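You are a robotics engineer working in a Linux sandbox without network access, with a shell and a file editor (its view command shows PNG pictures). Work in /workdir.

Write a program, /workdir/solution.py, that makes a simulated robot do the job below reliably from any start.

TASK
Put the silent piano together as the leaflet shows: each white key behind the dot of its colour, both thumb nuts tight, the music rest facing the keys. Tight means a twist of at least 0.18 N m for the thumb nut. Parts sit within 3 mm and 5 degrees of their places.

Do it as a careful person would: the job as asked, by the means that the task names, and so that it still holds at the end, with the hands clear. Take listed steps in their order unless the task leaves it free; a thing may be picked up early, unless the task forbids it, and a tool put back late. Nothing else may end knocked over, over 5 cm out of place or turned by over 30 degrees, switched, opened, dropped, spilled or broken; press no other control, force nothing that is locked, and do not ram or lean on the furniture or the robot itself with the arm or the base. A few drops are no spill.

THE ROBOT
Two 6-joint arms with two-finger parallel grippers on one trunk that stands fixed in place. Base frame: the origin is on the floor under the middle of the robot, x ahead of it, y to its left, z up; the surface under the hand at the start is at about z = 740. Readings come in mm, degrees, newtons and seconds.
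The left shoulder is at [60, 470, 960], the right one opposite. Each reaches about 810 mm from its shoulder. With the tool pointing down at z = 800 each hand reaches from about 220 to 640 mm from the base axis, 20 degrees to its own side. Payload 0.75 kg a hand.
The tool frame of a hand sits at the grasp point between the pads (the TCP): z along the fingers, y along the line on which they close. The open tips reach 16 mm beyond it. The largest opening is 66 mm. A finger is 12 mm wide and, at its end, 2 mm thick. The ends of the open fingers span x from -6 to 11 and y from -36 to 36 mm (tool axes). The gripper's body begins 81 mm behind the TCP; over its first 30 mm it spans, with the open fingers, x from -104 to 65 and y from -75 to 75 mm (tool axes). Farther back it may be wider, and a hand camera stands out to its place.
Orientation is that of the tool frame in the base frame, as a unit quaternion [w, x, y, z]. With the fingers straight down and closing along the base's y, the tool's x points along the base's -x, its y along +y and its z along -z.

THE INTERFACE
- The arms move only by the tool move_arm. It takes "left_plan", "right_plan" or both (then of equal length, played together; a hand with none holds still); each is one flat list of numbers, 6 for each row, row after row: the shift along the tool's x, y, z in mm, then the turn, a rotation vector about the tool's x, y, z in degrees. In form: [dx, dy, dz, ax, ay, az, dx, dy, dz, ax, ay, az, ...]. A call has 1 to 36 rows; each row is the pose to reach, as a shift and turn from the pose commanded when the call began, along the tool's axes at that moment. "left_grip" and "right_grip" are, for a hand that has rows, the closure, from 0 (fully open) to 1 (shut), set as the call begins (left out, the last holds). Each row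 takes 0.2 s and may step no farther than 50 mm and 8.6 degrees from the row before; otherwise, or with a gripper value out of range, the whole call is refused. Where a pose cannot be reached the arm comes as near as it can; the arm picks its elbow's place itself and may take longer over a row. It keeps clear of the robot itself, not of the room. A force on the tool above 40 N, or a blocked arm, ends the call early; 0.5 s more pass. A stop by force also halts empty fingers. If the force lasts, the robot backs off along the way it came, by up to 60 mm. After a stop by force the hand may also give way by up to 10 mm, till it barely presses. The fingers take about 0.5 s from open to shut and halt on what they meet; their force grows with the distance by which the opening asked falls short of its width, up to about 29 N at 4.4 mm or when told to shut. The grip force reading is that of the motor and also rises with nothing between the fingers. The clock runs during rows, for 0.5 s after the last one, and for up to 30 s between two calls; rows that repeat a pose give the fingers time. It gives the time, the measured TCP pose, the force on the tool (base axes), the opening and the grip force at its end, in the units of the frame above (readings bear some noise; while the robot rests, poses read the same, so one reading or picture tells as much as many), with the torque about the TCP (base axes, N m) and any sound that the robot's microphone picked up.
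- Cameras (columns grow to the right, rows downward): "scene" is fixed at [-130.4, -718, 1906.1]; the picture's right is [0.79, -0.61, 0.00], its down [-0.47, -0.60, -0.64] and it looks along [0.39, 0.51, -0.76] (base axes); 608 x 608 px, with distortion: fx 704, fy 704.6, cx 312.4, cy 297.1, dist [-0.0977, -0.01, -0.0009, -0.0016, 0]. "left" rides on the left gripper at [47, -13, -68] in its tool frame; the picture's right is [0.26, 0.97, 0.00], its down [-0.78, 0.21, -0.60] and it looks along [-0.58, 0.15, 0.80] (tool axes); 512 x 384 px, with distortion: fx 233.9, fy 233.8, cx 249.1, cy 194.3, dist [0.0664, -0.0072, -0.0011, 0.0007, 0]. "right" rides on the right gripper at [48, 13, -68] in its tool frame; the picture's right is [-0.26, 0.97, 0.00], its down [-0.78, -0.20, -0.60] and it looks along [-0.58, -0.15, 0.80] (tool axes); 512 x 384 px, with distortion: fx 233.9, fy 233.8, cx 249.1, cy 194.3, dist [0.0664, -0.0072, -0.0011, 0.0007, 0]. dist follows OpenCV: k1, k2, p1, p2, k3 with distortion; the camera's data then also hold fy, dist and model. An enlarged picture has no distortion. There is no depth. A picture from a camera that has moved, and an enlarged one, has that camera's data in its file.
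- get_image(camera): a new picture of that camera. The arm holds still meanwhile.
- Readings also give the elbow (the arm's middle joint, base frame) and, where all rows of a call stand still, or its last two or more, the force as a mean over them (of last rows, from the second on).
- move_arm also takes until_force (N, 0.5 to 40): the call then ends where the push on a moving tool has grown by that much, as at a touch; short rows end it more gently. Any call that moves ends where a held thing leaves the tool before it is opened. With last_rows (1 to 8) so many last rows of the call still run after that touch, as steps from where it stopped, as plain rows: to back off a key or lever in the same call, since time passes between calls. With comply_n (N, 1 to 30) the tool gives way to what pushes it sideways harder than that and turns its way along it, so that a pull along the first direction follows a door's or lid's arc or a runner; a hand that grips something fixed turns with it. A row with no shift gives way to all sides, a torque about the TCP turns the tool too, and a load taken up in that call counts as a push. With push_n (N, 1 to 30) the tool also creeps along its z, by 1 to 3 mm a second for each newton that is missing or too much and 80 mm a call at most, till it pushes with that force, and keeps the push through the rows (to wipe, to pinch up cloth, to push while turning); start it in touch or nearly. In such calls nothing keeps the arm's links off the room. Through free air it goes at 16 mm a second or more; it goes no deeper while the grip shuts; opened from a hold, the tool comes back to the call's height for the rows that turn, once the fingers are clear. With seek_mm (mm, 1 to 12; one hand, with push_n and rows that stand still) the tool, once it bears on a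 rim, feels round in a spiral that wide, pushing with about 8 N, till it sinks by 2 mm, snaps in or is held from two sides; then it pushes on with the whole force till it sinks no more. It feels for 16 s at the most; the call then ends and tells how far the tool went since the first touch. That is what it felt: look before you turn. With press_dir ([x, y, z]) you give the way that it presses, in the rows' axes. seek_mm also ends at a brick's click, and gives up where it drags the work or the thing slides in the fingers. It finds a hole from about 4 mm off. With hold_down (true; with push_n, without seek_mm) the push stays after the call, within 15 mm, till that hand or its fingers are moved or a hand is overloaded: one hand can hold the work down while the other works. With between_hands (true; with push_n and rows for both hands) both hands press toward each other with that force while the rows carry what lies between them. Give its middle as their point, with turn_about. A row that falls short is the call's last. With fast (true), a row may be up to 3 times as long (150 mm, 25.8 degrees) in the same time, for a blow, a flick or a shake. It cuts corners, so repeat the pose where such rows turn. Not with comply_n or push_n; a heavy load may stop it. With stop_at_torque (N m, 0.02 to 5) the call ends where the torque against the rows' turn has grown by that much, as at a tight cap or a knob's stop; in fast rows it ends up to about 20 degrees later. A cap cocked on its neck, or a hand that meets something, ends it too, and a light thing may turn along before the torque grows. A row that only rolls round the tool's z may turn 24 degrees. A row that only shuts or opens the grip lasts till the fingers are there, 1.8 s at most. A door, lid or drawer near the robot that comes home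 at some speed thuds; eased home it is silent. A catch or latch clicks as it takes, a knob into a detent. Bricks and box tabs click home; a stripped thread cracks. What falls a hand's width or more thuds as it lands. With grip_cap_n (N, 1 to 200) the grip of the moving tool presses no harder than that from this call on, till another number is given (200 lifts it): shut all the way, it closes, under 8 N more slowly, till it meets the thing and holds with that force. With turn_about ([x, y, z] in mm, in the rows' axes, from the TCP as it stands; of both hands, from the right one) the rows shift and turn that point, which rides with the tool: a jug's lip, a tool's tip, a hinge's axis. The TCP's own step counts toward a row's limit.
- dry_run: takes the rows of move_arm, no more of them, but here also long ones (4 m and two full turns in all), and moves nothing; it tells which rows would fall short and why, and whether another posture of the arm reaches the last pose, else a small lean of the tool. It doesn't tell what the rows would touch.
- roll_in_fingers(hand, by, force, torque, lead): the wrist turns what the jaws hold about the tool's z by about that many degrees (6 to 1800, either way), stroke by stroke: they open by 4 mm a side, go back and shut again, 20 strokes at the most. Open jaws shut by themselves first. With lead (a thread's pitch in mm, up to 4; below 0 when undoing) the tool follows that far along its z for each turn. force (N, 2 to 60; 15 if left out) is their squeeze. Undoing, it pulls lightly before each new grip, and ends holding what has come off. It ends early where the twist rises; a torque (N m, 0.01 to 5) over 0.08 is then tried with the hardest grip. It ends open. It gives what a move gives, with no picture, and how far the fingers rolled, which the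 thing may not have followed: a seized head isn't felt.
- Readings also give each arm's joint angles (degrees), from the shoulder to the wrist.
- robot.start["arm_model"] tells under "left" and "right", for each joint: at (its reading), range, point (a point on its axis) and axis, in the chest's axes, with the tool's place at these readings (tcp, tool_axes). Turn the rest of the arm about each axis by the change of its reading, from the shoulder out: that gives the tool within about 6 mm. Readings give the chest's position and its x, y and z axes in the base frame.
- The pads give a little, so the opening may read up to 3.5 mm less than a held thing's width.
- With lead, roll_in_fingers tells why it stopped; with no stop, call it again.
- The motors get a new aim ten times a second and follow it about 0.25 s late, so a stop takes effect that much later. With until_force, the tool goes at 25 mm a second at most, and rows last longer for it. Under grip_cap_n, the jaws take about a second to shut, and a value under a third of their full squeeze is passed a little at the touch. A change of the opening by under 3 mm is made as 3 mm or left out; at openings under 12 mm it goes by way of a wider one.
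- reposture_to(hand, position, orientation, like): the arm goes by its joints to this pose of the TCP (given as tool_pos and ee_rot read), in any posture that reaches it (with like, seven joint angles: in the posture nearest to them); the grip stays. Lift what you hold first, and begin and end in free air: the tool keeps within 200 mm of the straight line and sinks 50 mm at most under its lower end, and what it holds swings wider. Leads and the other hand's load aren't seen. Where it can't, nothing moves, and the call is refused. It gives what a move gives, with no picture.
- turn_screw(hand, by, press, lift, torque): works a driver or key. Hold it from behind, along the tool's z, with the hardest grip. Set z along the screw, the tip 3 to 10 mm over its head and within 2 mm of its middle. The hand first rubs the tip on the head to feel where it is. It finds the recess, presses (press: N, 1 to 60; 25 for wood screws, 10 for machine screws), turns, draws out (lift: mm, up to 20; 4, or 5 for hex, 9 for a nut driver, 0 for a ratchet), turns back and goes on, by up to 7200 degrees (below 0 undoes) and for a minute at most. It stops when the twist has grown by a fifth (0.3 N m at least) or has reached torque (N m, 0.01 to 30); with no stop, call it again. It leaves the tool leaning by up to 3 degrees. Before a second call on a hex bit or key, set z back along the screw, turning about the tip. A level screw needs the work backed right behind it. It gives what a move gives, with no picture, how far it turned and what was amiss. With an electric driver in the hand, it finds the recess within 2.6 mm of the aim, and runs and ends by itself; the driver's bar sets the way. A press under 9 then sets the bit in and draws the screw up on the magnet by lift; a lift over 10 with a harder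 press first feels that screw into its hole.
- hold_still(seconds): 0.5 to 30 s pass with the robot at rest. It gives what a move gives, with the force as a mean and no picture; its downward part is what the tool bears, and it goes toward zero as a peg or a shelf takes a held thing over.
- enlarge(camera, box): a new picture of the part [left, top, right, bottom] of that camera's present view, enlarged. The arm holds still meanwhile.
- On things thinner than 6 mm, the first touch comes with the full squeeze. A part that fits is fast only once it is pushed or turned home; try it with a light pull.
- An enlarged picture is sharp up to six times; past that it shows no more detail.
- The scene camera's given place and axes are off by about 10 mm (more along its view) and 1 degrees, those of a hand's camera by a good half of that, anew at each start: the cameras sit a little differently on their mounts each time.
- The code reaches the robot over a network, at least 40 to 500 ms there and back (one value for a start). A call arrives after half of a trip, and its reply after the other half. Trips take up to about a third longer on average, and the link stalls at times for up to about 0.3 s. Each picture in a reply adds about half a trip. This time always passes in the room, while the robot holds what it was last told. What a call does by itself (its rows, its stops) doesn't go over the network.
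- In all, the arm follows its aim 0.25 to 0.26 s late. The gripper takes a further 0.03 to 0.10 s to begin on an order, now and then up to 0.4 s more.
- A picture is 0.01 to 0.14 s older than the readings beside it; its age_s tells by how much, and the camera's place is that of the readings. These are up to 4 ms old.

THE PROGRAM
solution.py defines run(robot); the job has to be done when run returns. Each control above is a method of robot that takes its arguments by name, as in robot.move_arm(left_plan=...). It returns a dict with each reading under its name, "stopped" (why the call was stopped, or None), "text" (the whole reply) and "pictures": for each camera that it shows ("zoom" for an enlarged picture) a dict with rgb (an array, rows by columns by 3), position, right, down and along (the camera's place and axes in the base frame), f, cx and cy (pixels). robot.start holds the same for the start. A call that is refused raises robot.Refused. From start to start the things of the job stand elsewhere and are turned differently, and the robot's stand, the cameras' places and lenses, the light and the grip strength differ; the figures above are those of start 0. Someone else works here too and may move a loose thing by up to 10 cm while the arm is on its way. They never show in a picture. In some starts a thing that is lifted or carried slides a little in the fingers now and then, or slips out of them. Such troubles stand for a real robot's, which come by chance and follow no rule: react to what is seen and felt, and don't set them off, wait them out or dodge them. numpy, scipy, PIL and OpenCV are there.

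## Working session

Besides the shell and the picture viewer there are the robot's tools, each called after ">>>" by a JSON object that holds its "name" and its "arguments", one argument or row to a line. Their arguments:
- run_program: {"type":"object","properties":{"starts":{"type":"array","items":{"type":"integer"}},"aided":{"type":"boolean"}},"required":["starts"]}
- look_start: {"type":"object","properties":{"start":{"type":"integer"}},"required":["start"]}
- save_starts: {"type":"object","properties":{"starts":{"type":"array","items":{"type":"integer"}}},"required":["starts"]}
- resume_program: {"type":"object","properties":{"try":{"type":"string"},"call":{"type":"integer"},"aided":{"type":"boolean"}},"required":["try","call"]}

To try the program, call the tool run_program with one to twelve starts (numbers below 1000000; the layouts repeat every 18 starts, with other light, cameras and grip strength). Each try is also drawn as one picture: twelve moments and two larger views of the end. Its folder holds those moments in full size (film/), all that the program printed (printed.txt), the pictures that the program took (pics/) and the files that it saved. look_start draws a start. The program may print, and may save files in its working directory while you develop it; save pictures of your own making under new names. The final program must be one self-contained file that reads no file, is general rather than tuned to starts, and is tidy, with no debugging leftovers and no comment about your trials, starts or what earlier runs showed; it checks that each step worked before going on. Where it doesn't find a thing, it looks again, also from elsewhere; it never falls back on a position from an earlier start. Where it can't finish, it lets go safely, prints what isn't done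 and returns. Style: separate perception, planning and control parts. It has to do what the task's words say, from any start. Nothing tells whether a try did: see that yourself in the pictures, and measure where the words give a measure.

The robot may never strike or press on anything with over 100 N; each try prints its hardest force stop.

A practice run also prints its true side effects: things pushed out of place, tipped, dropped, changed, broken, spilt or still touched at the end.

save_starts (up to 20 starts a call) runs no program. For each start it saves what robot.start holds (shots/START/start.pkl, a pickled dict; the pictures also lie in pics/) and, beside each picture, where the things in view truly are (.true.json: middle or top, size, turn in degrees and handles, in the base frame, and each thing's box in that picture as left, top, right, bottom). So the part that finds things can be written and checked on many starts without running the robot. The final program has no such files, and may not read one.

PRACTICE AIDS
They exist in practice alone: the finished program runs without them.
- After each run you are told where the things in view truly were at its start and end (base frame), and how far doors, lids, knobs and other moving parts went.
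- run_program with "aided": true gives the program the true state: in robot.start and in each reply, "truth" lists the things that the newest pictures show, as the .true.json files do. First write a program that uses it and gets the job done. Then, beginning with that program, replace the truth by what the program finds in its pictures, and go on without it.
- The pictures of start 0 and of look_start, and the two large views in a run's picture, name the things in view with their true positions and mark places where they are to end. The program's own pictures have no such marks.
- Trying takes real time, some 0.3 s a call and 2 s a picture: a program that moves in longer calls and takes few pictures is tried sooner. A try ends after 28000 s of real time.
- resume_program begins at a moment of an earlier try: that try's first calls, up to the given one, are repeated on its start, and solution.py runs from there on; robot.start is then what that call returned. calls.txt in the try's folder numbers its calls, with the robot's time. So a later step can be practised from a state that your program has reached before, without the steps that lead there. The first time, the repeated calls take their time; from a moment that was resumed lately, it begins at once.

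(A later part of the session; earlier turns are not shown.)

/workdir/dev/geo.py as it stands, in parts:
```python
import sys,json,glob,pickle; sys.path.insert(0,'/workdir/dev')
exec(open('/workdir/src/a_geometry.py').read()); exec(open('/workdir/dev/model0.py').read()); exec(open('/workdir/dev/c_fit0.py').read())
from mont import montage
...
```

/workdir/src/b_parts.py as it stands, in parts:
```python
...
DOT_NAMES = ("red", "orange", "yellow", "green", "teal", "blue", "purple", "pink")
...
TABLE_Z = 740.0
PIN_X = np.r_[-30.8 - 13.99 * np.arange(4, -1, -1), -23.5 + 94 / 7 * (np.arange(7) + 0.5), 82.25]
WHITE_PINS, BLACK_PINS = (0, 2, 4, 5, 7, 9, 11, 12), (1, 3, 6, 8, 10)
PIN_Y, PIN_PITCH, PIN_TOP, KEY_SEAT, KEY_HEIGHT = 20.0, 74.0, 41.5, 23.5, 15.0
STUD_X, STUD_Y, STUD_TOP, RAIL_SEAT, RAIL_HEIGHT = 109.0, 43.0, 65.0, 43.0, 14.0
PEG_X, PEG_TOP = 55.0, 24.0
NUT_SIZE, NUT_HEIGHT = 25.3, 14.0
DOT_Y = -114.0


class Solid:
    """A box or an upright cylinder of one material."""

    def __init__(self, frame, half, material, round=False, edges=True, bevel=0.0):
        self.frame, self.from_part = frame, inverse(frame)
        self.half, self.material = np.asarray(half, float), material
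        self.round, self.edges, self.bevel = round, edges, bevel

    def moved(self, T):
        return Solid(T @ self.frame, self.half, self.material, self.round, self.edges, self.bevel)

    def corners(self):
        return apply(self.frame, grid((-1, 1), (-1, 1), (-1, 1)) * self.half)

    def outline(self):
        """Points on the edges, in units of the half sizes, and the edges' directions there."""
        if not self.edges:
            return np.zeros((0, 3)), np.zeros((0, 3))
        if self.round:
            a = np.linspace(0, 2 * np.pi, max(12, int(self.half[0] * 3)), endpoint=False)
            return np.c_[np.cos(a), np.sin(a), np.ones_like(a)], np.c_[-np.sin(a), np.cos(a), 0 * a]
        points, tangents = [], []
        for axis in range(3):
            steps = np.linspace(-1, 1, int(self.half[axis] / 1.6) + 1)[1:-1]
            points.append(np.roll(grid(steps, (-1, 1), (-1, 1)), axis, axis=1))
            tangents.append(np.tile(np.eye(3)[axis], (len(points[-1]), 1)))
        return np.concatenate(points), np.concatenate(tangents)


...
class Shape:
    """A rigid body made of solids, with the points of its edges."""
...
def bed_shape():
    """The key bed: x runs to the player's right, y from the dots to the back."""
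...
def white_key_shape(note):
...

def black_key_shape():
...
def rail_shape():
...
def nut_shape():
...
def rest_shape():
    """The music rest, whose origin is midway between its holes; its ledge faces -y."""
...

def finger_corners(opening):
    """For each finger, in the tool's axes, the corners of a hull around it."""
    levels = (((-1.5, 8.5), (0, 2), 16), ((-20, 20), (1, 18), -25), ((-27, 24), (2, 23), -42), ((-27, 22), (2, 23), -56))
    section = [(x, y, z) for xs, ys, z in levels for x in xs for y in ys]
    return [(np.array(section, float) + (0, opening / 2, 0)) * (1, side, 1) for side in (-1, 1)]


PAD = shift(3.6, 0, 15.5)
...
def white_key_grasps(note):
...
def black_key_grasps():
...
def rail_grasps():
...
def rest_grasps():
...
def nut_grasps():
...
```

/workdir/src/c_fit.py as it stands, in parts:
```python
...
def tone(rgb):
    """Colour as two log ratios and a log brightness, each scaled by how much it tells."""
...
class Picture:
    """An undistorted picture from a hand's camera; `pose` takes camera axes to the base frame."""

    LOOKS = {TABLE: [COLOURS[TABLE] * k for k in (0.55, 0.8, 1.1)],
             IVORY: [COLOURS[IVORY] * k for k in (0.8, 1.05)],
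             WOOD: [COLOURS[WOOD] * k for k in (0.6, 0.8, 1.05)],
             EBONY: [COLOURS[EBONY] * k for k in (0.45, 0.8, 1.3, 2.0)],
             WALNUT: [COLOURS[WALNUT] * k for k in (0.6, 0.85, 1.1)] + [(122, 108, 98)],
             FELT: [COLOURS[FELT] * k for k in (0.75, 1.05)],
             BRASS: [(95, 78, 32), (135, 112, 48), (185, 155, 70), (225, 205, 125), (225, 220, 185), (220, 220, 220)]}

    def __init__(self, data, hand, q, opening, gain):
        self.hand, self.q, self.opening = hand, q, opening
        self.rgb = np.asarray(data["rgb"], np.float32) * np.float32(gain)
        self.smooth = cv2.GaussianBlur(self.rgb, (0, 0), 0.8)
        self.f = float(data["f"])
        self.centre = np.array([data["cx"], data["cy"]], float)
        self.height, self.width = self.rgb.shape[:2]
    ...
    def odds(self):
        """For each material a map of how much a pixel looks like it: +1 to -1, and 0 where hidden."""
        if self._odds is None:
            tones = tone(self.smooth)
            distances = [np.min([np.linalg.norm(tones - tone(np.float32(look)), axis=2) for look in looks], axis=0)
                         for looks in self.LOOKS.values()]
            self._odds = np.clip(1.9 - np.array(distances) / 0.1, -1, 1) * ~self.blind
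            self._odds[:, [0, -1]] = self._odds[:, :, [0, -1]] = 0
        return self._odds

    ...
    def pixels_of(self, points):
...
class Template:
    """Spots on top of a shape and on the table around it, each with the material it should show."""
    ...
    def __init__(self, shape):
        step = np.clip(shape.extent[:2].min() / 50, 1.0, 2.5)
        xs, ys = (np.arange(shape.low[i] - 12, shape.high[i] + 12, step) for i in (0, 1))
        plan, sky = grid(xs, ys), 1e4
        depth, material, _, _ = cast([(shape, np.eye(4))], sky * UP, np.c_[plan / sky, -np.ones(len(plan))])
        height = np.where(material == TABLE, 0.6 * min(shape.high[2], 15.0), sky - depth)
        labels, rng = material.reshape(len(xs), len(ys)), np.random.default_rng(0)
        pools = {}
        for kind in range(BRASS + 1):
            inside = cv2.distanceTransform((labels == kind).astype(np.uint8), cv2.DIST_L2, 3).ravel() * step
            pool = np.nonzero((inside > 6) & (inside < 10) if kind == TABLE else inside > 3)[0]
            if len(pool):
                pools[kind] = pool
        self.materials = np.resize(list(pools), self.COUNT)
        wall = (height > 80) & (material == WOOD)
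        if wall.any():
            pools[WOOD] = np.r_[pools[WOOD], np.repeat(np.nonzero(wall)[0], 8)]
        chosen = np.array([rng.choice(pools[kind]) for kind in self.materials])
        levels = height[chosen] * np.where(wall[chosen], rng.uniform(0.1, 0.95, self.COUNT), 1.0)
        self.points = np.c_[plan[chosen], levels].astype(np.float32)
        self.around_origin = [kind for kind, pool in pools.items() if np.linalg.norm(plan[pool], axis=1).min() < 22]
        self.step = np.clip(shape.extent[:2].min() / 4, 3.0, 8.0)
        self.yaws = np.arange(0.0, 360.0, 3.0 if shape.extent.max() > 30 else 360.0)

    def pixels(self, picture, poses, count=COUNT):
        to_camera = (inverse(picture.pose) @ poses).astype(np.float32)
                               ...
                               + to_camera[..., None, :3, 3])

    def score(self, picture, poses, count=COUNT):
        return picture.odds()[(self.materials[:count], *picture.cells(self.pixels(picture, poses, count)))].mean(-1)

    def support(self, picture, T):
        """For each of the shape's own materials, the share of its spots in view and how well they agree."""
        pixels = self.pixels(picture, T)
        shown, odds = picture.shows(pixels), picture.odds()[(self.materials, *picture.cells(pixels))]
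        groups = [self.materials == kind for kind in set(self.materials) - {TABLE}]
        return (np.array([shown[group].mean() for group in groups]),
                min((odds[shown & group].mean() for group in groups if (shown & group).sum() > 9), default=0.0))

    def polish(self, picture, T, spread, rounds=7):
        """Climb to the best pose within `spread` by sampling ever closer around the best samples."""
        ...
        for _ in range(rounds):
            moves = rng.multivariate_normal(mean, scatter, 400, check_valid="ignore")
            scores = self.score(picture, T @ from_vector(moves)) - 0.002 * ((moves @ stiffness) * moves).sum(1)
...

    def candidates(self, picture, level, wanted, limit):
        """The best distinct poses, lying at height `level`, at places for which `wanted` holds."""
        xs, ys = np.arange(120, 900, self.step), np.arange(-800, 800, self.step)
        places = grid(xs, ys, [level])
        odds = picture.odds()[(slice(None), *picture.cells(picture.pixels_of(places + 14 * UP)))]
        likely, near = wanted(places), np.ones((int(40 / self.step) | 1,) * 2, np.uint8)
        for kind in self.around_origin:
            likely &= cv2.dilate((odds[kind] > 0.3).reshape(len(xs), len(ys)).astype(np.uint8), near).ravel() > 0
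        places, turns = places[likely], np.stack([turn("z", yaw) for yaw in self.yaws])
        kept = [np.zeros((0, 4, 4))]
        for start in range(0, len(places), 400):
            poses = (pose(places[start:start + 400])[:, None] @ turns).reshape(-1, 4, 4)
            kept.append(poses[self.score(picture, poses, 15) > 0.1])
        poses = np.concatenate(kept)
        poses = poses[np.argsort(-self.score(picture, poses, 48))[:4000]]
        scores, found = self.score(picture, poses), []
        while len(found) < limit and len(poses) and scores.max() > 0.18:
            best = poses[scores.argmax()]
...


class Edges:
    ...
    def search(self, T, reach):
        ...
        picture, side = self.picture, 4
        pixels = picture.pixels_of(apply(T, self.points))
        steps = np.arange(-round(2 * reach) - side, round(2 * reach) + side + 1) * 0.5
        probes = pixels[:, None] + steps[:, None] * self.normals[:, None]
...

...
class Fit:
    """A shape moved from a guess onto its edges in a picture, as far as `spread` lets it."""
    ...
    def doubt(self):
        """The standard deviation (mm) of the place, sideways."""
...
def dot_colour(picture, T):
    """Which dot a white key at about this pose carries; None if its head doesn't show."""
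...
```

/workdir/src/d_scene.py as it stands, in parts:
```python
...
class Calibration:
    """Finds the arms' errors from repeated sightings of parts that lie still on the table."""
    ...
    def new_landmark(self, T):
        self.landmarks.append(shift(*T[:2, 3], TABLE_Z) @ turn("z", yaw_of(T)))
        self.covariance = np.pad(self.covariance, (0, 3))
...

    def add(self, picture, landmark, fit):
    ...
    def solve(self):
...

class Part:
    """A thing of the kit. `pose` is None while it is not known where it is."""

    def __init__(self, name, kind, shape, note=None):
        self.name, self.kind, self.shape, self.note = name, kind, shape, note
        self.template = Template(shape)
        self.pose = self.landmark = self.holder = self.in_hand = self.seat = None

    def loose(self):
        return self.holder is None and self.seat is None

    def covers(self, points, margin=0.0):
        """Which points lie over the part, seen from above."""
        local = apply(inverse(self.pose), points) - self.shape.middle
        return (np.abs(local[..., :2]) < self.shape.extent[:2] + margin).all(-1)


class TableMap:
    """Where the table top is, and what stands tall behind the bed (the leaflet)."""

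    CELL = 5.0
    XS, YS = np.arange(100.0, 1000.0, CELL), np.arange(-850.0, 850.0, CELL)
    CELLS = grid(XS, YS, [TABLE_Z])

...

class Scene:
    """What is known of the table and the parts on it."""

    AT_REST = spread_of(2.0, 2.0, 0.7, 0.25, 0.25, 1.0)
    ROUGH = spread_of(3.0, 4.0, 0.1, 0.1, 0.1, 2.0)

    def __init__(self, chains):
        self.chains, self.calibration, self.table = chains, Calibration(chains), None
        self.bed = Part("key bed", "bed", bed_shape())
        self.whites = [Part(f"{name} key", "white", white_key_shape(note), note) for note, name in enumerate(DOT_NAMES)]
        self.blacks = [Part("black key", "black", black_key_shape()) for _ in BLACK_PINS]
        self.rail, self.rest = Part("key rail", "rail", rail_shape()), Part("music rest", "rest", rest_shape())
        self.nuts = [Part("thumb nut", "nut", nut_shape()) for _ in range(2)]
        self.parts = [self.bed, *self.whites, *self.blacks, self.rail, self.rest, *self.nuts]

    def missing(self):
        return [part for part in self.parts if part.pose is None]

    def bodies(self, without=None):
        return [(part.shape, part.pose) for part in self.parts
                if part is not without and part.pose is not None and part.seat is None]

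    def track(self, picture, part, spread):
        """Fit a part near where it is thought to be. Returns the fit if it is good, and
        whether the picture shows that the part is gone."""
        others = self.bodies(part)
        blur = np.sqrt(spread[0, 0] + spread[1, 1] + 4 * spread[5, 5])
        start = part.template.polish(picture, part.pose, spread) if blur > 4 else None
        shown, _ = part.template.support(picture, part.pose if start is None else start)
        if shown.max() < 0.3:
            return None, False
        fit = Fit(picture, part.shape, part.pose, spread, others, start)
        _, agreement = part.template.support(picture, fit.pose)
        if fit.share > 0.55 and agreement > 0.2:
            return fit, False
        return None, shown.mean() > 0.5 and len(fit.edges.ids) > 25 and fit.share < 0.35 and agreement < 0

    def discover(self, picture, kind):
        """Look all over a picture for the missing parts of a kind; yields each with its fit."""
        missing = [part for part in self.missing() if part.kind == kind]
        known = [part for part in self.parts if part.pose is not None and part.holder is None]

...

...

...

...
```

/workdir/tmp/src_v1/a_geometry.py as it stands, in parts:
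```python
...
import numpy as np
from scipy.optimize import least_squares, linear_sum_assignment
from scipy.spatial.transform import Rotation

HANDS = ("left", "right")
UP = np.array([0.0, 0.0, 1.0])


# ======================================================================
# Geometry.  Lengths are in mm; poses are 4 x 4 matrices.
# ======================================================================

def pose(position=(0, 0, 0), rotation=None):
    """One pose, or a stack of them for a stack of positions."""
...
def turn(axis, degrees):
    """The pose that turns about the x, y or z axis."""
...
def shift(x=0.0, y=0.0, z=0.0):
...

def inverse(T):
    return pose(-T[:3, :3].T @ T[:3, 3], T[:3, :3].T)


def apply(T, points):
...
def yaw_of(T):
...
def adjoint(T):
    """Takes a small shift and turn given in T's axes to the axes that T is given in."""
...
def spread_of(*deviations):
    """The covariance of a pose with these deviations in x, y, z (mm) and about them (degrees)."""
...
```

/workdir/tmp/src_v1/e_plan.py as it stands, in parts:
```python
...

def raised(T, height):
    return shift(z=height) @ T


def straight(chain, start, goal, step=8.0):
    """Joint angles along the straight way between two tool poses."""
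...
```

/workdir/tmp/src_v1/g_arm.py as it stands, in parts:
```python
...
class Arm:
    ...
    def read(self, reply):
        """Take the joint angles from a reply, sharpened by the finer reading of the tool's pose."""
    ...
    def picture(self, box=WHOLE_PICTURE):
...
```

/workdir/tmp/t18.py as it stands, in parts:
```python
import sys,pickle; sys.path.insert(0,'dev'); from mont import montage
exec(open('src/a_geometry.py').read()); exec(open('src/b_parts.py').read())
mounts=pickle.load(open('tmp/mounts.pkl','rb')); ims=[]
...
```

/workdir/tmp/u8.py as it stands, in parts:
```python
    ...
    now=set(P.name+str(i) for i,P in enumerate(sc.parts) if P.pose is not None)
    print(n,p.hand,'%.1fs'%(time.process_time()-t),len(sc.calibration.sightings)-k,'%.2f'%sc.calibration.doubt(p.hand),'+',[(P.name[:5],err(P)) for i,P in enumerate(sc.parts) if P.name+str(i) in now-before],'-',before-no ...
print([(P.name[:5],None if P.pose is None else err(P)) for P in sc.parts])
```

View /workdir/tmp/a.png

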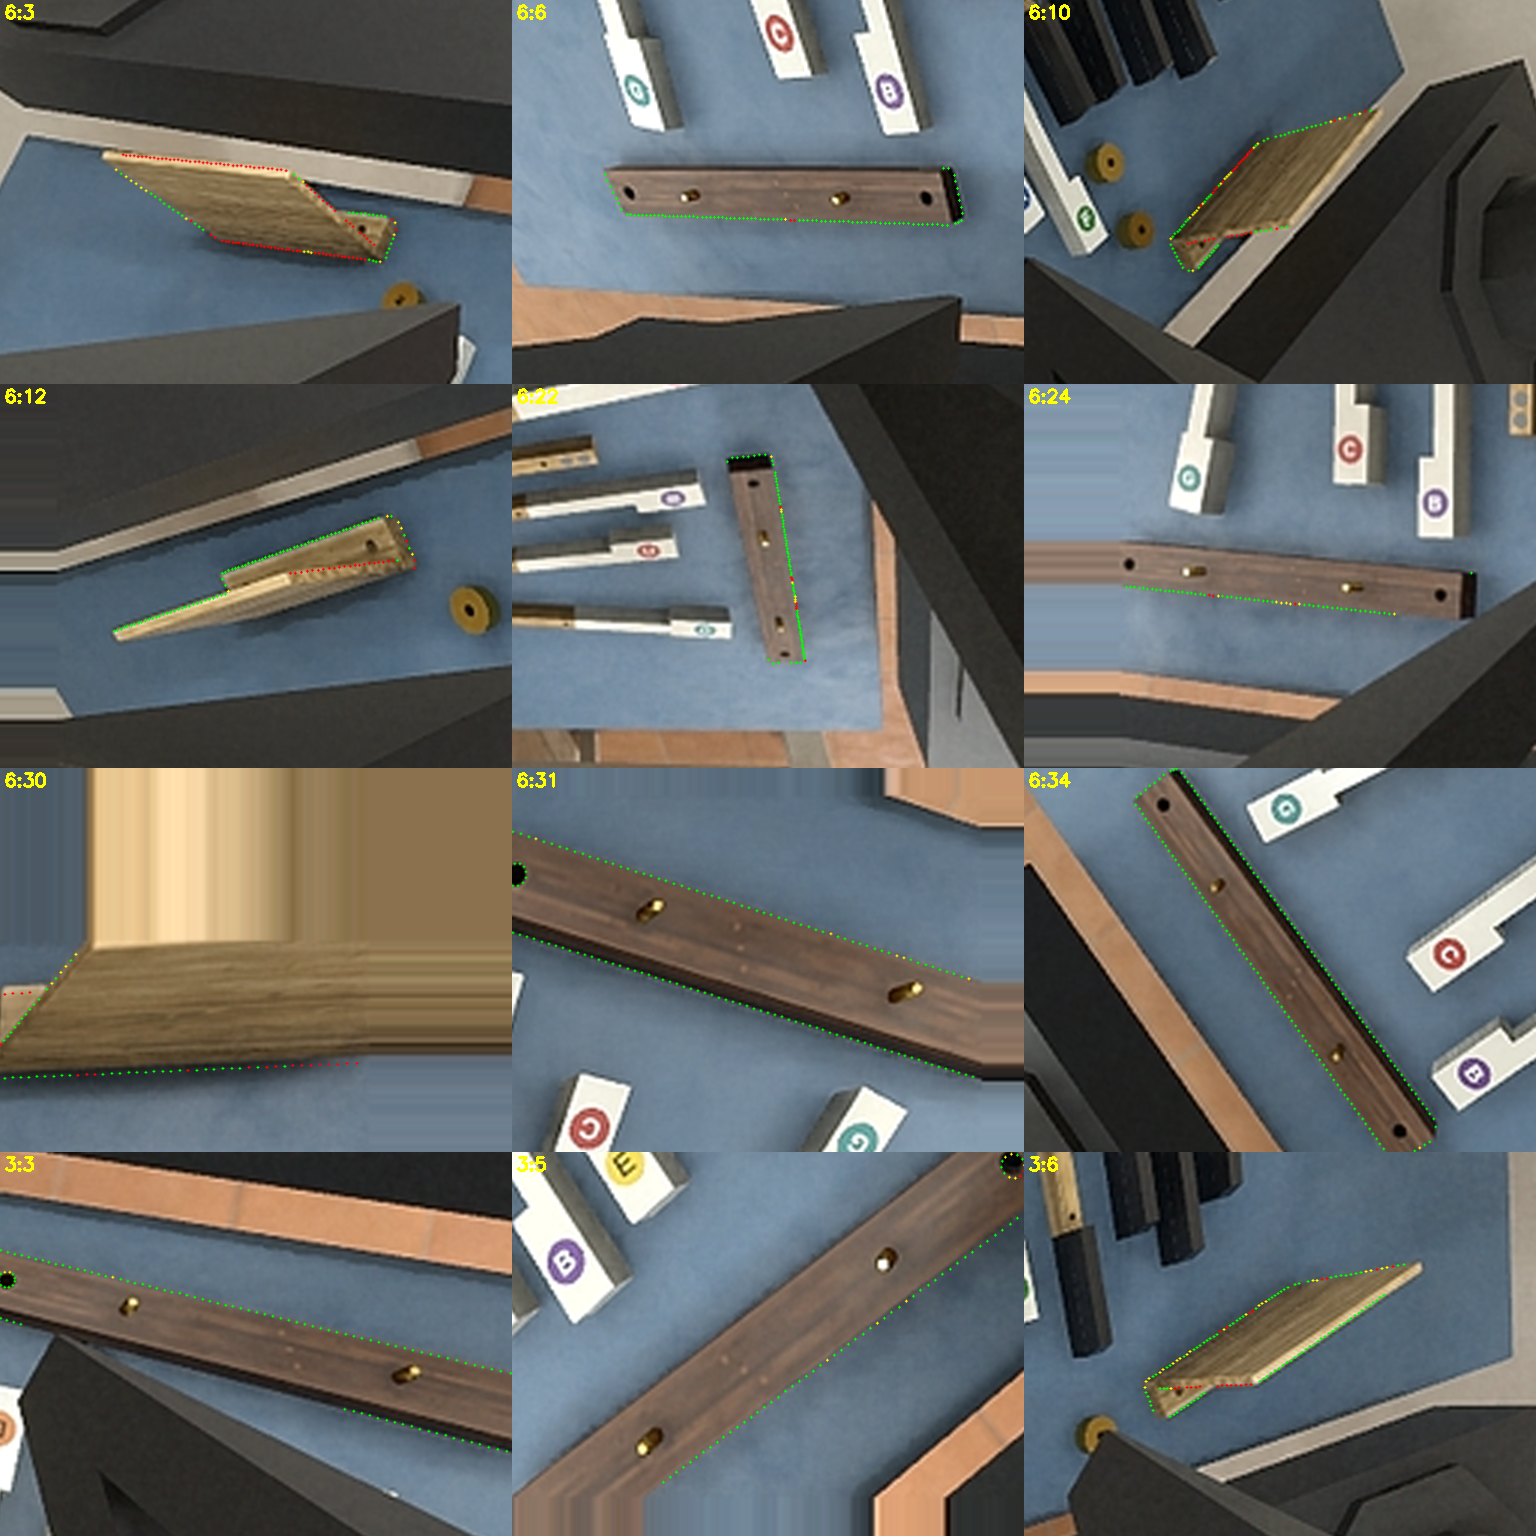

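```bash
cd /workdir && python3 - <<'E'
s=open('src/c_fit.py').read()
s=s.replace("(225, 205, 125), (225, 220, 185), (220, 220, 220)]}","(225, 205, 125), (235, 225, 170)]}")
s=s.replace('''            distances = [np.min([np.linalg.norm(tones - tone(np.float32(look)), axis=2) for look in looks], axis=0)
                         for looks in self.LOOKS.values()]
            self._odds = np.clip(1.9 - np.array(distances) / 0.1, -1, 1) * ~self.blind
''','''            a, b, c = np.moveaxis(tones, 2, 0).copy()
            squares = [np.min([(a - x) ** 2 + (b - y) ** 2 + (c - z) ** 2 for x, y, z in tone(np.float32(looks))], axis=0)
                       for looks in self.LOOKS.values()]
            self._odds = np.clip(1.9 - 10 * np.sqrt(squares), -1, 1) * ~self.blind
''')
a=s.index("    def pixels(self, picture, poses, count=COUNT):"); b=s.index("    def support(self")
s=s[:a]+'''    def score(self, picture, poses, count=COUNT):
        """How well the first `count` spots agree with the picture, for each pose."""
        lens = np.c_[[picture.f, 0, 0], [0, picture.f, 0], np.r_[picture.centre + 0.5, 1]] @ inverse(picture.pose)[:3]
        spots = np.c_[self.points[:count], np.ones(count, np.float32)].T
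        u, v, depth = np.tensordot(lens, poses, (1, -2)).astype(np.float32) @ spots
        scale = 1 / np.maximum(depth, 1)
        rows = np.clip(v * scale, 0, picture.height - 1).astype(np.int32) + picture.height * self.materials[:count]
        return picture.odds().take(rows * picture.width + np.clip(u * scale, 0, picture.width - 1).astype(np.int32)).mean(-1)

'''+s[b:]
s=s.replace("self.materials = np.resize(list(pools), self.COUNT)","self.materials = np.resize(list(pools), self.COUNT).astype(np.int32)")
s=s.replace("pixels = self.pixels(picture, T)\n","pixels = picture.pixels_of(apply(T, self.points))\n")
s=s.replace('''rng.multivariate_normal(mean, scatter, 400, check_valid="ignore")''','''rng.multivariate_normal(mean, scatter, 300, check_valid="ignore")''')
s=s.replace('''        xs, ys = np.arange(120, 900, self.step), np.arange(-800, 800, self.step)
''','''        xs, ys = np.arange(170, 860, self.step), np.arange(-760, 760, self.step)
''')
s=s.replace('''        likely, near = wanted(places), np.ones((int(40 / self.step) | 1,) * 2, np.uint8)
''','''        likely, near = np.ones(len(places), bool), np.ones((int(40 / self.step) | 1,) * 2, np.uint8)
''')
s=s.replace('''        places, turns = places[likely], np.stack([turn("z", yaw) for yaw in self.yaws])
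''','''        places, turns = places[likely][wanted(places[likely])], np.stack([turn("z", yaw) for yaw in self.yaws])
''')
s=s.replace('''        for start in range(0, len(places), 400):
            poses = (pose(places[start:start + 400])[:, None] @ turns).reshape(-1, 4, 4)
''','''        for start in range(0, len(places), 100):
            poses = (turns + pose(places[start:start + 100])[:, None] - np.eye(4)).reshape(-1, 4, 4)
''')
s=s.replace('''        scores, found = self.score(picture, poses), []
''','''        scores, found = self.score(picture, poses), []
''')
s=s.replace("poses = poses[np.argsort(-self.score(picture, poses, 48))[:4000]]","poses = poses[np.argsort(-self.score(picture, poses, 48))[:1500]]")
open('src/c_fit.py','w').write(s)

s=open('src/d_scene.py').read()
a=s.index("class Part:"); b=s.index("class TableMap:"); c=s.index("class Scene:")
part='''class Part:
    """A thing of the kit. `pose` is None while it is not known where it is."""

    def __init__(self, name, kind, shape, grasps=(), note=None):
        self.name, self.kind, self.grasps, self.note = name, kind, grasps, note
        self.shape, self.template = shape, Template(shape)
        self.pose = self.last_pose = self.hint = self.landmark = None
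        self.holder = self.grasp = self.in_hand = self.seat = None

    def loose(self):
        return self.pose is not None and self.holder is None and self.seat is None

    def lose(self):
        self.last_pose = self.last_pose if self.pose is None else self.pose
        self.pose = self.holder = self.hint = None

    def covers(self, points, margin=0.0):
        """Which points lie over the part, seen from above."""
        local = apply(inverse(self.pose), points) - self.shape.middle
        return (np.abs(local[..., :2]) < self.shape.extent[:2] + margin).all(-1)


'''
scene='''class Scene:
    """What is known of the table and the parts on it."""

    AT_REST = spread_of(2.0, 2.0, 0.7, 0.25, 0.25, 1.0)
    NUDGED = spread_of(7.0, 7.0, 0.7, 0.25, 0.25, 4.0)
    ROUGH = spread_of(3.0, 4.0, 0.1, 0.1, 0.1, 2.0)
    IN_FINGERS = spread_of(2.5, 0.7, 2.0, 0.7, 3.0, 0.7)
    ON_PINS = spread_of(0.7, 0.7, 3.0, 1.5, 1.0, 0.5)

    def __init__(self, chains):
        self.chains, self.calibration, self.table = chains, Calibration(chains), None
        self.bed = Part("key bed", "bed", bed_shape())
        self.parts = [self.bed]
        self.parts += [Part(f"{name} key", "white", white_key_shape(note), white_key_grasps(note), note)
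                       for note, name in enumerate(DOT_NAMES)]
        self.parts += [Part("black key", "black", black_key_shape(), black_key_grasps()) for _ in BLACK_PINS]
        self.parts += [Part("key rail", "rail", rail_shape(), rail_grasps())]
        self.parts += [Part("thumb nut", "nut", nut_shape(), nut_grasps()) for _ in range(2)]
        self.parts += [Part("music rest", "rest", rest_shape(), rest_grasps())]
        self.seats = seats_on_bed()

    def missing(self):
        return [part for part in self.parts if part.pose is None]

    def held(self):
        return next((part for part in self.parts if part.holder), None)

    def open_seats(self, part):
        taken = [other.seat for other in self.parts]
        return [seat for seat in self.seats if (seat.kind, seat.note) == (part.kind, part.note) and seat not in taken]

    def bodies(self, without=None):
        return [(part.shape, part.pose) for part in self.parts
                if part is not without and part.pose is not None and part.seat is None]

    def join(self, part, seat):
        """Count a part as seated: from now on it is a piece of the bed's shape."""
        part.seat = seat
        self.bed.shape = Shape(bed_shape().solids + [solid.moved(other.seat.pose) for other in self.parts
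                                                     if other.seat for solid in other.shape.solids])
        self.bed.template = Template(self.bed.shape)

    # ----- from afar -----

    def track(self, picture, part, spread):
        """Fit a part near where it is thought to be. Returns the fit if it is good, and
        whether the picture shows that the part is gone."""
        if part.template.support(picture, part.pose)[0].max() < 0.3:
            return None, False
        blur = np.sqrt(spread[0, 0] + spread[1, 1] + 4 * spread[5, 5])
        start = part.template.polish(picture, part.pose, spread) if blur > 4 else None
        fit = Fit(picture, part.shape, part.pose, spread, self.bodies(part), start)
        shown, agreement = part.template.support(picture, fit.pose)
        if fit.share > 0.55 and agreement > 0.2:
            return fit, False
        return None, shown.mean() > 0.5 and len(fit.edges.ids) > 25 and fit.share < 0.35 and agreement < 0

    def discover(self, picture, kind):
        """Look all over a picture for the missing parts of a kind; yields each with its fit.

        What looks right but isn't shown well enough is noted as a hint for the next view.
        """
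        missing = [part for part in self.missing() if part.kind == kind]
        known = [part for part in self.parts if part.loose()]

        def free(places):
            near = np.linalg.norm(places - picture.pose[:3, 3], axis=1) < 620
            return near & ~np.any([part.covers(places) for part in known] or [~near], axis=0)

        model = self.parts[2] if kind == "white" else missing[0]
        for guess in model.template.candidates(picture, TABLE_Z, free, len(missing) + 2):
            waiting = [part for part in missing if part.pose is None]
            if not waiting or any(other.pose is not None and other.covers(guess[:3, 3]) for other in missing):
                continue
            spread = self.ROUGH + self.calibration.spread(picture.hand, picture.q, guess)
            start = model.template.polish(picture, guess, spread)
            note = dot_colour(picture, start) if kind == "white" else None
            part = next((part for part in waiting if part.note == note), None)
            fit = Fit(picture, (part or model).shape, guess, 4 * spread, self.bodies(part), start)
            shown, agreement = (part or model).template.support(picture, fit.pose)
            if part and fit.pinned and fit.share > 0.58 and agreement > 0.3 and shown.min() > 0.3 and shown.mean() > 0.45:
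                part.pose, part.hint = fit.pose, None
                yield part, fit
            elif fit.count > 30 and fit.share > 0.4 and agreement > 0.5:
                (part or waiting[-1]).hint = fit.pose

    def study(self, picture):
        """Use a picture of the untouched table to calibrate the arms and to find the parts."""
        calibration = self.calibration
        for kinds in (("bed",), STEPS):
            self.place(picture)
            for part in [part for part in self.parts if part.kind in kinds and part.pose is not None]:
                spread = calibration.spread(picture.hand, picture.q, part.pose, part.landmark)
                fit, gone = self.track(picture, part, 2 * spread + self.AT_REST / 4)
                if fit:
                    calibration.add(picture, part.landmark, fit)
                elif gone:
                    part.lose()
            for kind in kinds:
                if any(part.kind == kind for part in self.missing()) and (kind == "bed" or self.bed.pose is not None):
                    for part, fit in self.discover(picture, kind):
                        part.landmark = calibration.new_landmark(fit.pose)
                        calibration.add(picture, part.landmark, fit)
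            calibration.solve()
        self.place(picture)

    def place(self, picture):
        """Bring the parts and a picture's camera up to date with the calibration."""
        for part in self.parts:
            if part.pose is not None:
                part.pose = self.calibration.landmarks[part.landmark]
        picture.place(self.chains[picture.hand], int(4 + 3 * self.calibration.doubt(picture.hand)))

    def review(self, picture):
        """Use a picture, once the arms are calibrated, to see what has moved and what was missing."""
        for part in [part for part in self.parts if part.loose()]:
            fit, gone = self.track(picture, part, self.AT_REST)
            if gone:
                part.lose()
            elif fit and fit.pinned:
                part.pose = level(fit.pose)
        for kind in ("bed",) + STEPS:
            if any(part.kind == kind for part in self.missing()):
                list(self.discover(picture, kind))

    # ----- from close by -----

    def refit(self, picture, part, guess, spread, start=None):
        fit = Fit(picture, part.shape, guess, spread, self.bodies(part), start, (8.0, 4.0, 2.0, 1.5))
        return fit if fit.count >= 25 and fit.share > 0.5 else None

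    def confirm(self, picture, part):
        """Sharpen the pose of a part that stands on the table; it is lost if it isn't there."""
        guess = level(part.pose)
        fit = self.refit(picture, part, guess, self.AT_REST) \\
            or self.refit(picture, part, guess, self.NUDGED, part.template.polish(picture, guess, self.NUDGED))
        if fit is None:
            part.lose()
            raise Trouble(f"the {part.name} isn't where it was")
        part.pose = fit.pose

    def measure_hold(self, picture, part):
        """See how a part lies in the fingers."""
        tool = self.chains[part.holder].tool(picture.q)
        guess, to_part = tool @ part.in_hand, adjoint(inverse(part.in_hand) @ PAD)
        fit = self.refit(picture, part, guess, to_part @ self.IN_FINGERS @ to_part.T)
        if fit is None:
            raise Trouble(f"the {part.name} doesn't show in the fingers")
        part.pose, part.in_hand = fit.pose, inverse(tool) @ fit.pose

    def above_seat(self, picture, part, seat):
        """How far a part that was let go stands above its seat at its highest hole; None if it isn't on its pins."""
        guess = self.bed.pose @ seat.pose
        fits = [self.refit(picture, part, guess, self.ON_PINS, raised(guess, height)) for height in (0, 0.45 * seat.depth)]
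        if not any(fits):
            return None
        part.pose = max(filter(None, fits), key=lambda fit: fit.count).pose
        return np.abs(seat.offsets(self.bed.pose, part.pose)[:, 2]).max()
'''
open('src/d_scene.py','w').write(s[:a]+part+s[b:c]+scene)

s=open('src/a_geometry.py').read()
s=s.replace('''UP = np.array([0.0, 0.0, 1.0])
''','''UP = np.array([0.0, 0.0, 1.0])


class Trouble(Exception):
    """A step didn't go as planned; the job looks again and retries."""
''').replace("from scipy.optimize import least_squares, linear_sum_assignment\n","")
s=s.replace('''def inverse(T):''','''def raised(T, height):
    return shift(z=height) @ T


def inverse(T):''')
open('src/a_geometry.py','w').write(s)
s=open('src/b_parts.py').read()
s=s.replace('''class Solid:''','''def level(T):
    """The nearest pose that stands flat on the table."""
    return shift(*T[:2, 3], TABLE_Z) @ turn("z", yaw_of(T))


class Solid:''',1)
s=s.replace('''DOT_Y = -114.0
''','''DOT_Y = -114.0
STEPS = ("white", "black", "rail", "nut", "rest")
''')
s=s.replace('''def finger_corners(opening):''','''class Seat:
    """A place on the bed for a part whose `holes` go `depth` mm down over pins; `turns` fit equally well."""

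    def __init__(self, kind, position, holes, depth, turns=(0,), note=None):
        self.kind, self.note, self.pose, self.depth = kind, note, pose(position), depth
        self.holes, self.turns = np.array(holes, float), np.stack([turn("z", yaw) for yaw in turns])

    def poses(self, bed):
        return bed @ self.pose @ self.turns

    def nearest(self, bed, T):
        return max(self.poses(bed), key=lambda goal: goal[:3, 0] @ T[:3, 0])

    def offsets(self, bed, T):
        """How far each hole of a part at T lies from its place."""
        return apply(inverse(self.nearest(bed, T)) @ T, self.holes) - self.holes


def seats_on_bed():
    key_holes, key_depth = [(0, 0, 0), (0, PIN_PITCH, 0)], PIN_TOP - KEY_SEAT
    rail_top = RAIL_SEAT + RAIL_HEIGHT
    return [*(Seat("white", (PIN_X[pin], PIN_Y, KEY_SEAT), key_holes, key_depth, note=note)
              for note, pin in enumerate(WHITE_PINS)),
            *(Seat("black", (PIN_X[pin], PIN_Y, KEY_SEAT), key_holes, key_depth) for pin in BLACK_PINS),
            Seat("rail", (0, STUD_Y, RAIL_SEAT), [(-STUD_X, 0, 0), (STUD_X, 0, 0)], STUD_TOP - RAIL_SEAT, (0, 180)),
            *(Seat("nut", (x, STUD_Y, rail_top), [(0, 0, 0)], STUD_TOP - rail_top, range(0, 360, 15))
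              for x in (-STUD_X, STUD_X)),
            Seat("rest", (0, STUD_Y, rail_top), [(-PEG_X, 0, 0), (PEG_X, 0, 0)], PEG_TOP - RAIL_HEIGHT)]


def finger_corners(opening):''')
open('src/b_parts.py','w').write(s)
s=open('src/d_scene.py').read()
s=s.replace('''self.landmarks.append(shift(*T[:2, 3], TABLE_Z) @ turn("z", yaw_of(T)))''','self.landmarks.append(level(T))')
open('src/d_scene.py','w').write(s)
s=open('src/e_plan.py').read()
s=s.replace('''def raised(T, height):
    return shift(z=height) @ T


''','')
open('src/e_plan.py','w').write(s)
E
sed -i "s/'-',before-now or '')/'-',before-now or '',[(P.name[:5],np.round(P.hint[:2,3])) for P in sc.missing() if P.hint is not None])/" tmp/u8.py
(python3 tmp/u8.py 6 27 > tmp/o6.txt &  python3 tmp/u8.py 3 27 > tmp/o3.txt; wait); sed 's/array//g' tmp/o6.txt tmp/o3.txt | tr -s ' '
```

```text
2 left 2.4s 6 4.84 + [('key b', ([ 6.9, -6.6, 1. ])), ('black', ([12.4, -4.2, 0.8])), ('black', ([13.2, -4.6, 1.4])), ('black', ([14.5, -4.7, 0.8])), ('black', ([14.5, -4.7, 0.9])), ('black', ([15.5, -3.4, 0.6]))] - [('orang', ([433., 212.])), ('pink ', ([406., 257.])), ('music', ([ 240., -328.]))]
3 left 0.8s 2 2.60 + [('blue ', ([-4.4, -9.9, -0.7]))] - [('orang', ([433., 212.])), ('pink ', ([406., 257.])), ('music', ([ 240., -328.]))]
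4 left 1.0s 6 1.03 + [] - [('orang', ([433., 212.])), ('pink ', ([ 400., -184.])), ('music', ([ 240., -328.]))]
5 left 1.1s 3 0.78 + [('red k', ([ 5.8, -8.8, -0.9])), ('orang', ([ 1.2, -8.7, -1.2]))] - [('pink ', ([405., 254.])), ('key r', ([335., 152.])), ('music', ([463., 261.]))]
6 left 0.9s 4 0.62 + [('key r', ([ 5.8, -6.5, 179. ]))] - [('pink ', ([405., 254.])), ('music', ([463., 261.]))]
7 left 0.7s 3 0.59 + [] - [('pink ', ([405., 254.])), ('music', ([463., 261.]))]
8 left 1.2s 5 0.53 + [('yello', ([ 3.2, -10.7, -0.7])), ('pink ', ([ 1.4, -8.8, -1.1]))] - [('purpl', ([427., 364.])), ('music', ([463., 261.]))]
9 left 1.2s 5 0.52 + [('thumb', ([ 253., -226.]))] - [('purpl', ([427., 364.])), ('music', ([463., 261.]))]
10 left 1.4s 12 0.51 + [('green', ([-6.2, -8.1, -0.9])), ('thumb', ([ 305., -228.]))] - [('purpl', ([ 442., -141.])), ('music', ([463., 261.]))]
11 left 1.0s 3 0.49 + [] - [('purpl', ([ 442., -141.])), ('music', ([463., 261.]))]
12 left 1.4s 9 0.46 + [('music', ([-9.4, -1.1, -1.6]))] - [('purpl', ([ 400., -181.]))]
13 left 1.3s 7 0.45 + [] - [('purpl', ([ 401., -182.]))]
14 right 1.2s 7 3.91 + [] - [('purpl', ([ 404., -182.]))]
15 right 1.4s 6 2.54 + [] - [('purpl', ([ 404., -182.]))]
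16 right 1.4s 9 1.26 + [] - [('purpl', ([ 404., -182.]))]
17 right 1.6s 5 0.85 + [] - [('purpl', ([408., 256.]))]
18 right 1.8s 6 0.62 + [] - [('purpl', ([ 408., -180.]))]
19 right 1.6s 6 0.55 + [] - [('purpl', ([ 408., -180.]))]
20 right 1.6s 5 0.51 + [] - [('purpl', ([ 408., -180.]))]
21 right 2.1s 4 0.47 + [] - [('purpl', ([430., 369.]))]
22 right 2.1s 7 0.46 + [('purpl', ([ 6.7, -6. , 0. ]))] - []
23 right 2.1s 4 0.45 + [] - [('teal ', ([ 409., -178.]))]
24 right 2.4s 10 0.44 + [] - [('teal ', ([612., 323.]))]
25 right 2.0s 5 0.43 + [] - [('teal ', ([ 508., -274.]))]
26 left 2.1s 6 0.43 + [] - [('teal ', ([432., 519.]))]
[('key b', ([ 4. , -4.9, -0.6])), ('red k', ([ 7.2, -5.9, -0.2])), ('orang', ([ 4.7, -5.9, -0.5])), ('yello', ([ 6.4, -6.9, -0.1])), ('green', ([ 1.9, -5.3, -0.2])), ('teal ', None), ('blue ', ([ 2.2, -5.6, -0.4])), ('purpl', ([ 6.1, -5.5, -0.2])), ('pink ', ([ 5.2, -5.7, -0.6])), ('black', ([ 1.8, -5.4, -0.7])), ('black', ([ 1.4, -5.9, -0. ])), ('black', ([ 1.3, -5.9, -0.6])), ('black', ([ 0.3, -6. , -0.3])), ('black', ([-0.3, -5.9, -0.6])), ('key r', ([ 7.1, -5.3, 179.8])), ('thumb', ([ 261., -225.])), ('thumb', ([ 313., -227.])), ('music', ([ 0.5, -0.1, -1. ]))]
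2 left 2.1s 7 4.82 + [('key b', ([-2.4, -2.1, -0.1])), ('orang', ([-2.6, -2.2, 0.5])), ('green', ([-2.9, -1.4, -0.2])), ('blue ', ([-2.7, -1.9, 0.4])), ('pink ', ([-3.1, -2. , 0.2])), ('black', ([-2.7, -1. , 1.1])), ('thumb', ([ 268., -232.]))] - [('yello', ([439., 227.]))]
3 left 1.1s 5 2.66 + [('key r', ([ -1.3, 0.8, -179.7])), ('thumb', ([ 230., -321.]))] - [('yello', ([439., 227.]))]
4 left 1.5s 6 0.98 + [] - [('yello', ([439., 227.])), ('purpl', ([ 445., -269.])), ('black', ([ 430., -369.]))]
5 left 0.9s 4 0.69 + [] - [('yello', ([439., 227.])), ('purpl', ([ 445., -269.])), ('black', ([ 430., -369.]))]
6 left 1.6s 10 0.59 + [('black', ([-0.7, 1.7, 0.2])), ('black', ([-1.3, 1.9, -0.4])), ('black', ([-1.2, 2.3, -0.2])), ('music', ([-1.6, 2.4, 0.2]))] - [('yello', ([439., 227.])), ('purpl', ([ 498., -400.])), ('black', ([ 431., -371.]))]
7 left 1.2s 5 0.51 + [] - [('yello', ([439., 227.])), ('purpl', ([ 446., -267.])), ('black', ([465., 231.]))]
8 left 1.2s 4 0.46 + [] - [('yello', ([439., 227.])), ('purpl', ([ 446., -267.])), ('black', ([465., 231.]))]
9 left 1.1s 6 0.41 + [] - [('yello', ([439., 227.])), ('purpl', ([ 446., -267.])), ('black', ([465., 231.]))]
10 right 1.5s 5 4.05 + [] - [('yello', ([439., 227.])), ('purpl', ([428., 277.])), ('black', ([ 456., -269.]))]
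11 right 1.4s 5 2.40 + [] - [('yello', ([439., 227.])), ('purpl', ([421., 231.])), ('black', ([ 456., -269.]))]
12 right 1.5s 4 1.38 + [] - [('yello', ([439., 227.])), ('purpl', ([428., 273.])), ('black', ([ 456., -269.]))]
13 right 1.4s 7 0.66 + [('black', ([-4.9, -3.4, -0.5]))] - [('yello', ([439., 227.])), ('purpl', ([ 443., -274.]))]
14 right 1.2s 6 0.62 + [] - [('yello', ([439., 227.])), ('purpl', ([ 443., -274.]))]
15 right 1.6s 9 0.56 + [] - [('yello', ([439., 227.])), ('purpl', ([ 441., -274.]))]
16 right 1.2s 4 0.53 + [] - [('yello', ([439., 227.])), ('purpl', ([ 441., -274.]))]
17 right 1.8s 7 0.50 + [] - [('yello', ([439., 227.])), ('purpl', ([ 441., -274.]))]
18 right 1.7s 3 0.48 + [] - [('yello', ([439., 227.])), ('purpl', ([ 441., -275.]))]
19 right 1.9s 6 0.46 + [] - [('yello', ([439., 227.])), ('purpl', ([419., 134.]))]
20 right 2.2s 10 0.44 + [] - [('yello', ([439., 227.])), ('purpl', ([529., 224.]))]
21 left 1.8s 6 0.40 + [('red k', ([ 0.4, -5.1, -0.7])), ('yello', ([-0.8, -4.8, -0.8])), ('teal ', ([-0.4, -6. , -0.5]))] - [('purpl', ([428., 271.]))]
22 right 1.9s 8 0.44 + [] - [('purpl', ([428., 271.]))]
23 right 1.8s 2 0.44 + [] - [('purpl', ([428., 271.]))]
24 left 2.2s 9 0.37 + [('purpl', ([ 0.2, -4.3, -0.3]))] - []
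25 right 2.0s 8 0.43 + [] - []
26 left 2.1s 5 0.37 + [] - []
[('key b', ([-1.8, -3.8, -0.5])), ('red k', ([ 0.4, -4.8, -0.6])), ('orang', ([-0.8, -4.7, 0.1])), ('yello', ([-0.8, -4.7, -0.8])), ('green', ([-3.5, -3.9, -0.8])), ('teal ', ([-0.2, -5.6, -0.5])), ('blue ', ([-2.9, -4.2, -0.2])), ('purpl', ([ 0.1, -4.3, -0.3])), ('pink ', ([-1.1, -4.5, -0. ])), ('black', ([-3.5, -3.6, -0.1])), ('black', ([-3.5, -3.6, -0.3])), ('black', ([-4.5, -3.9, -0.8])), ('black', ([-4.5, -3.9, -0.7])), ('black', ([-3.7, -4. , -0.3])), ('key r', ([ -0.2, -3.5, 179.9])), ('thumb', ([ 268., -233.])), ('thumb', ([ 226., -326.])), ('music', ([-5.1, -1.5, -0.3]))]
```

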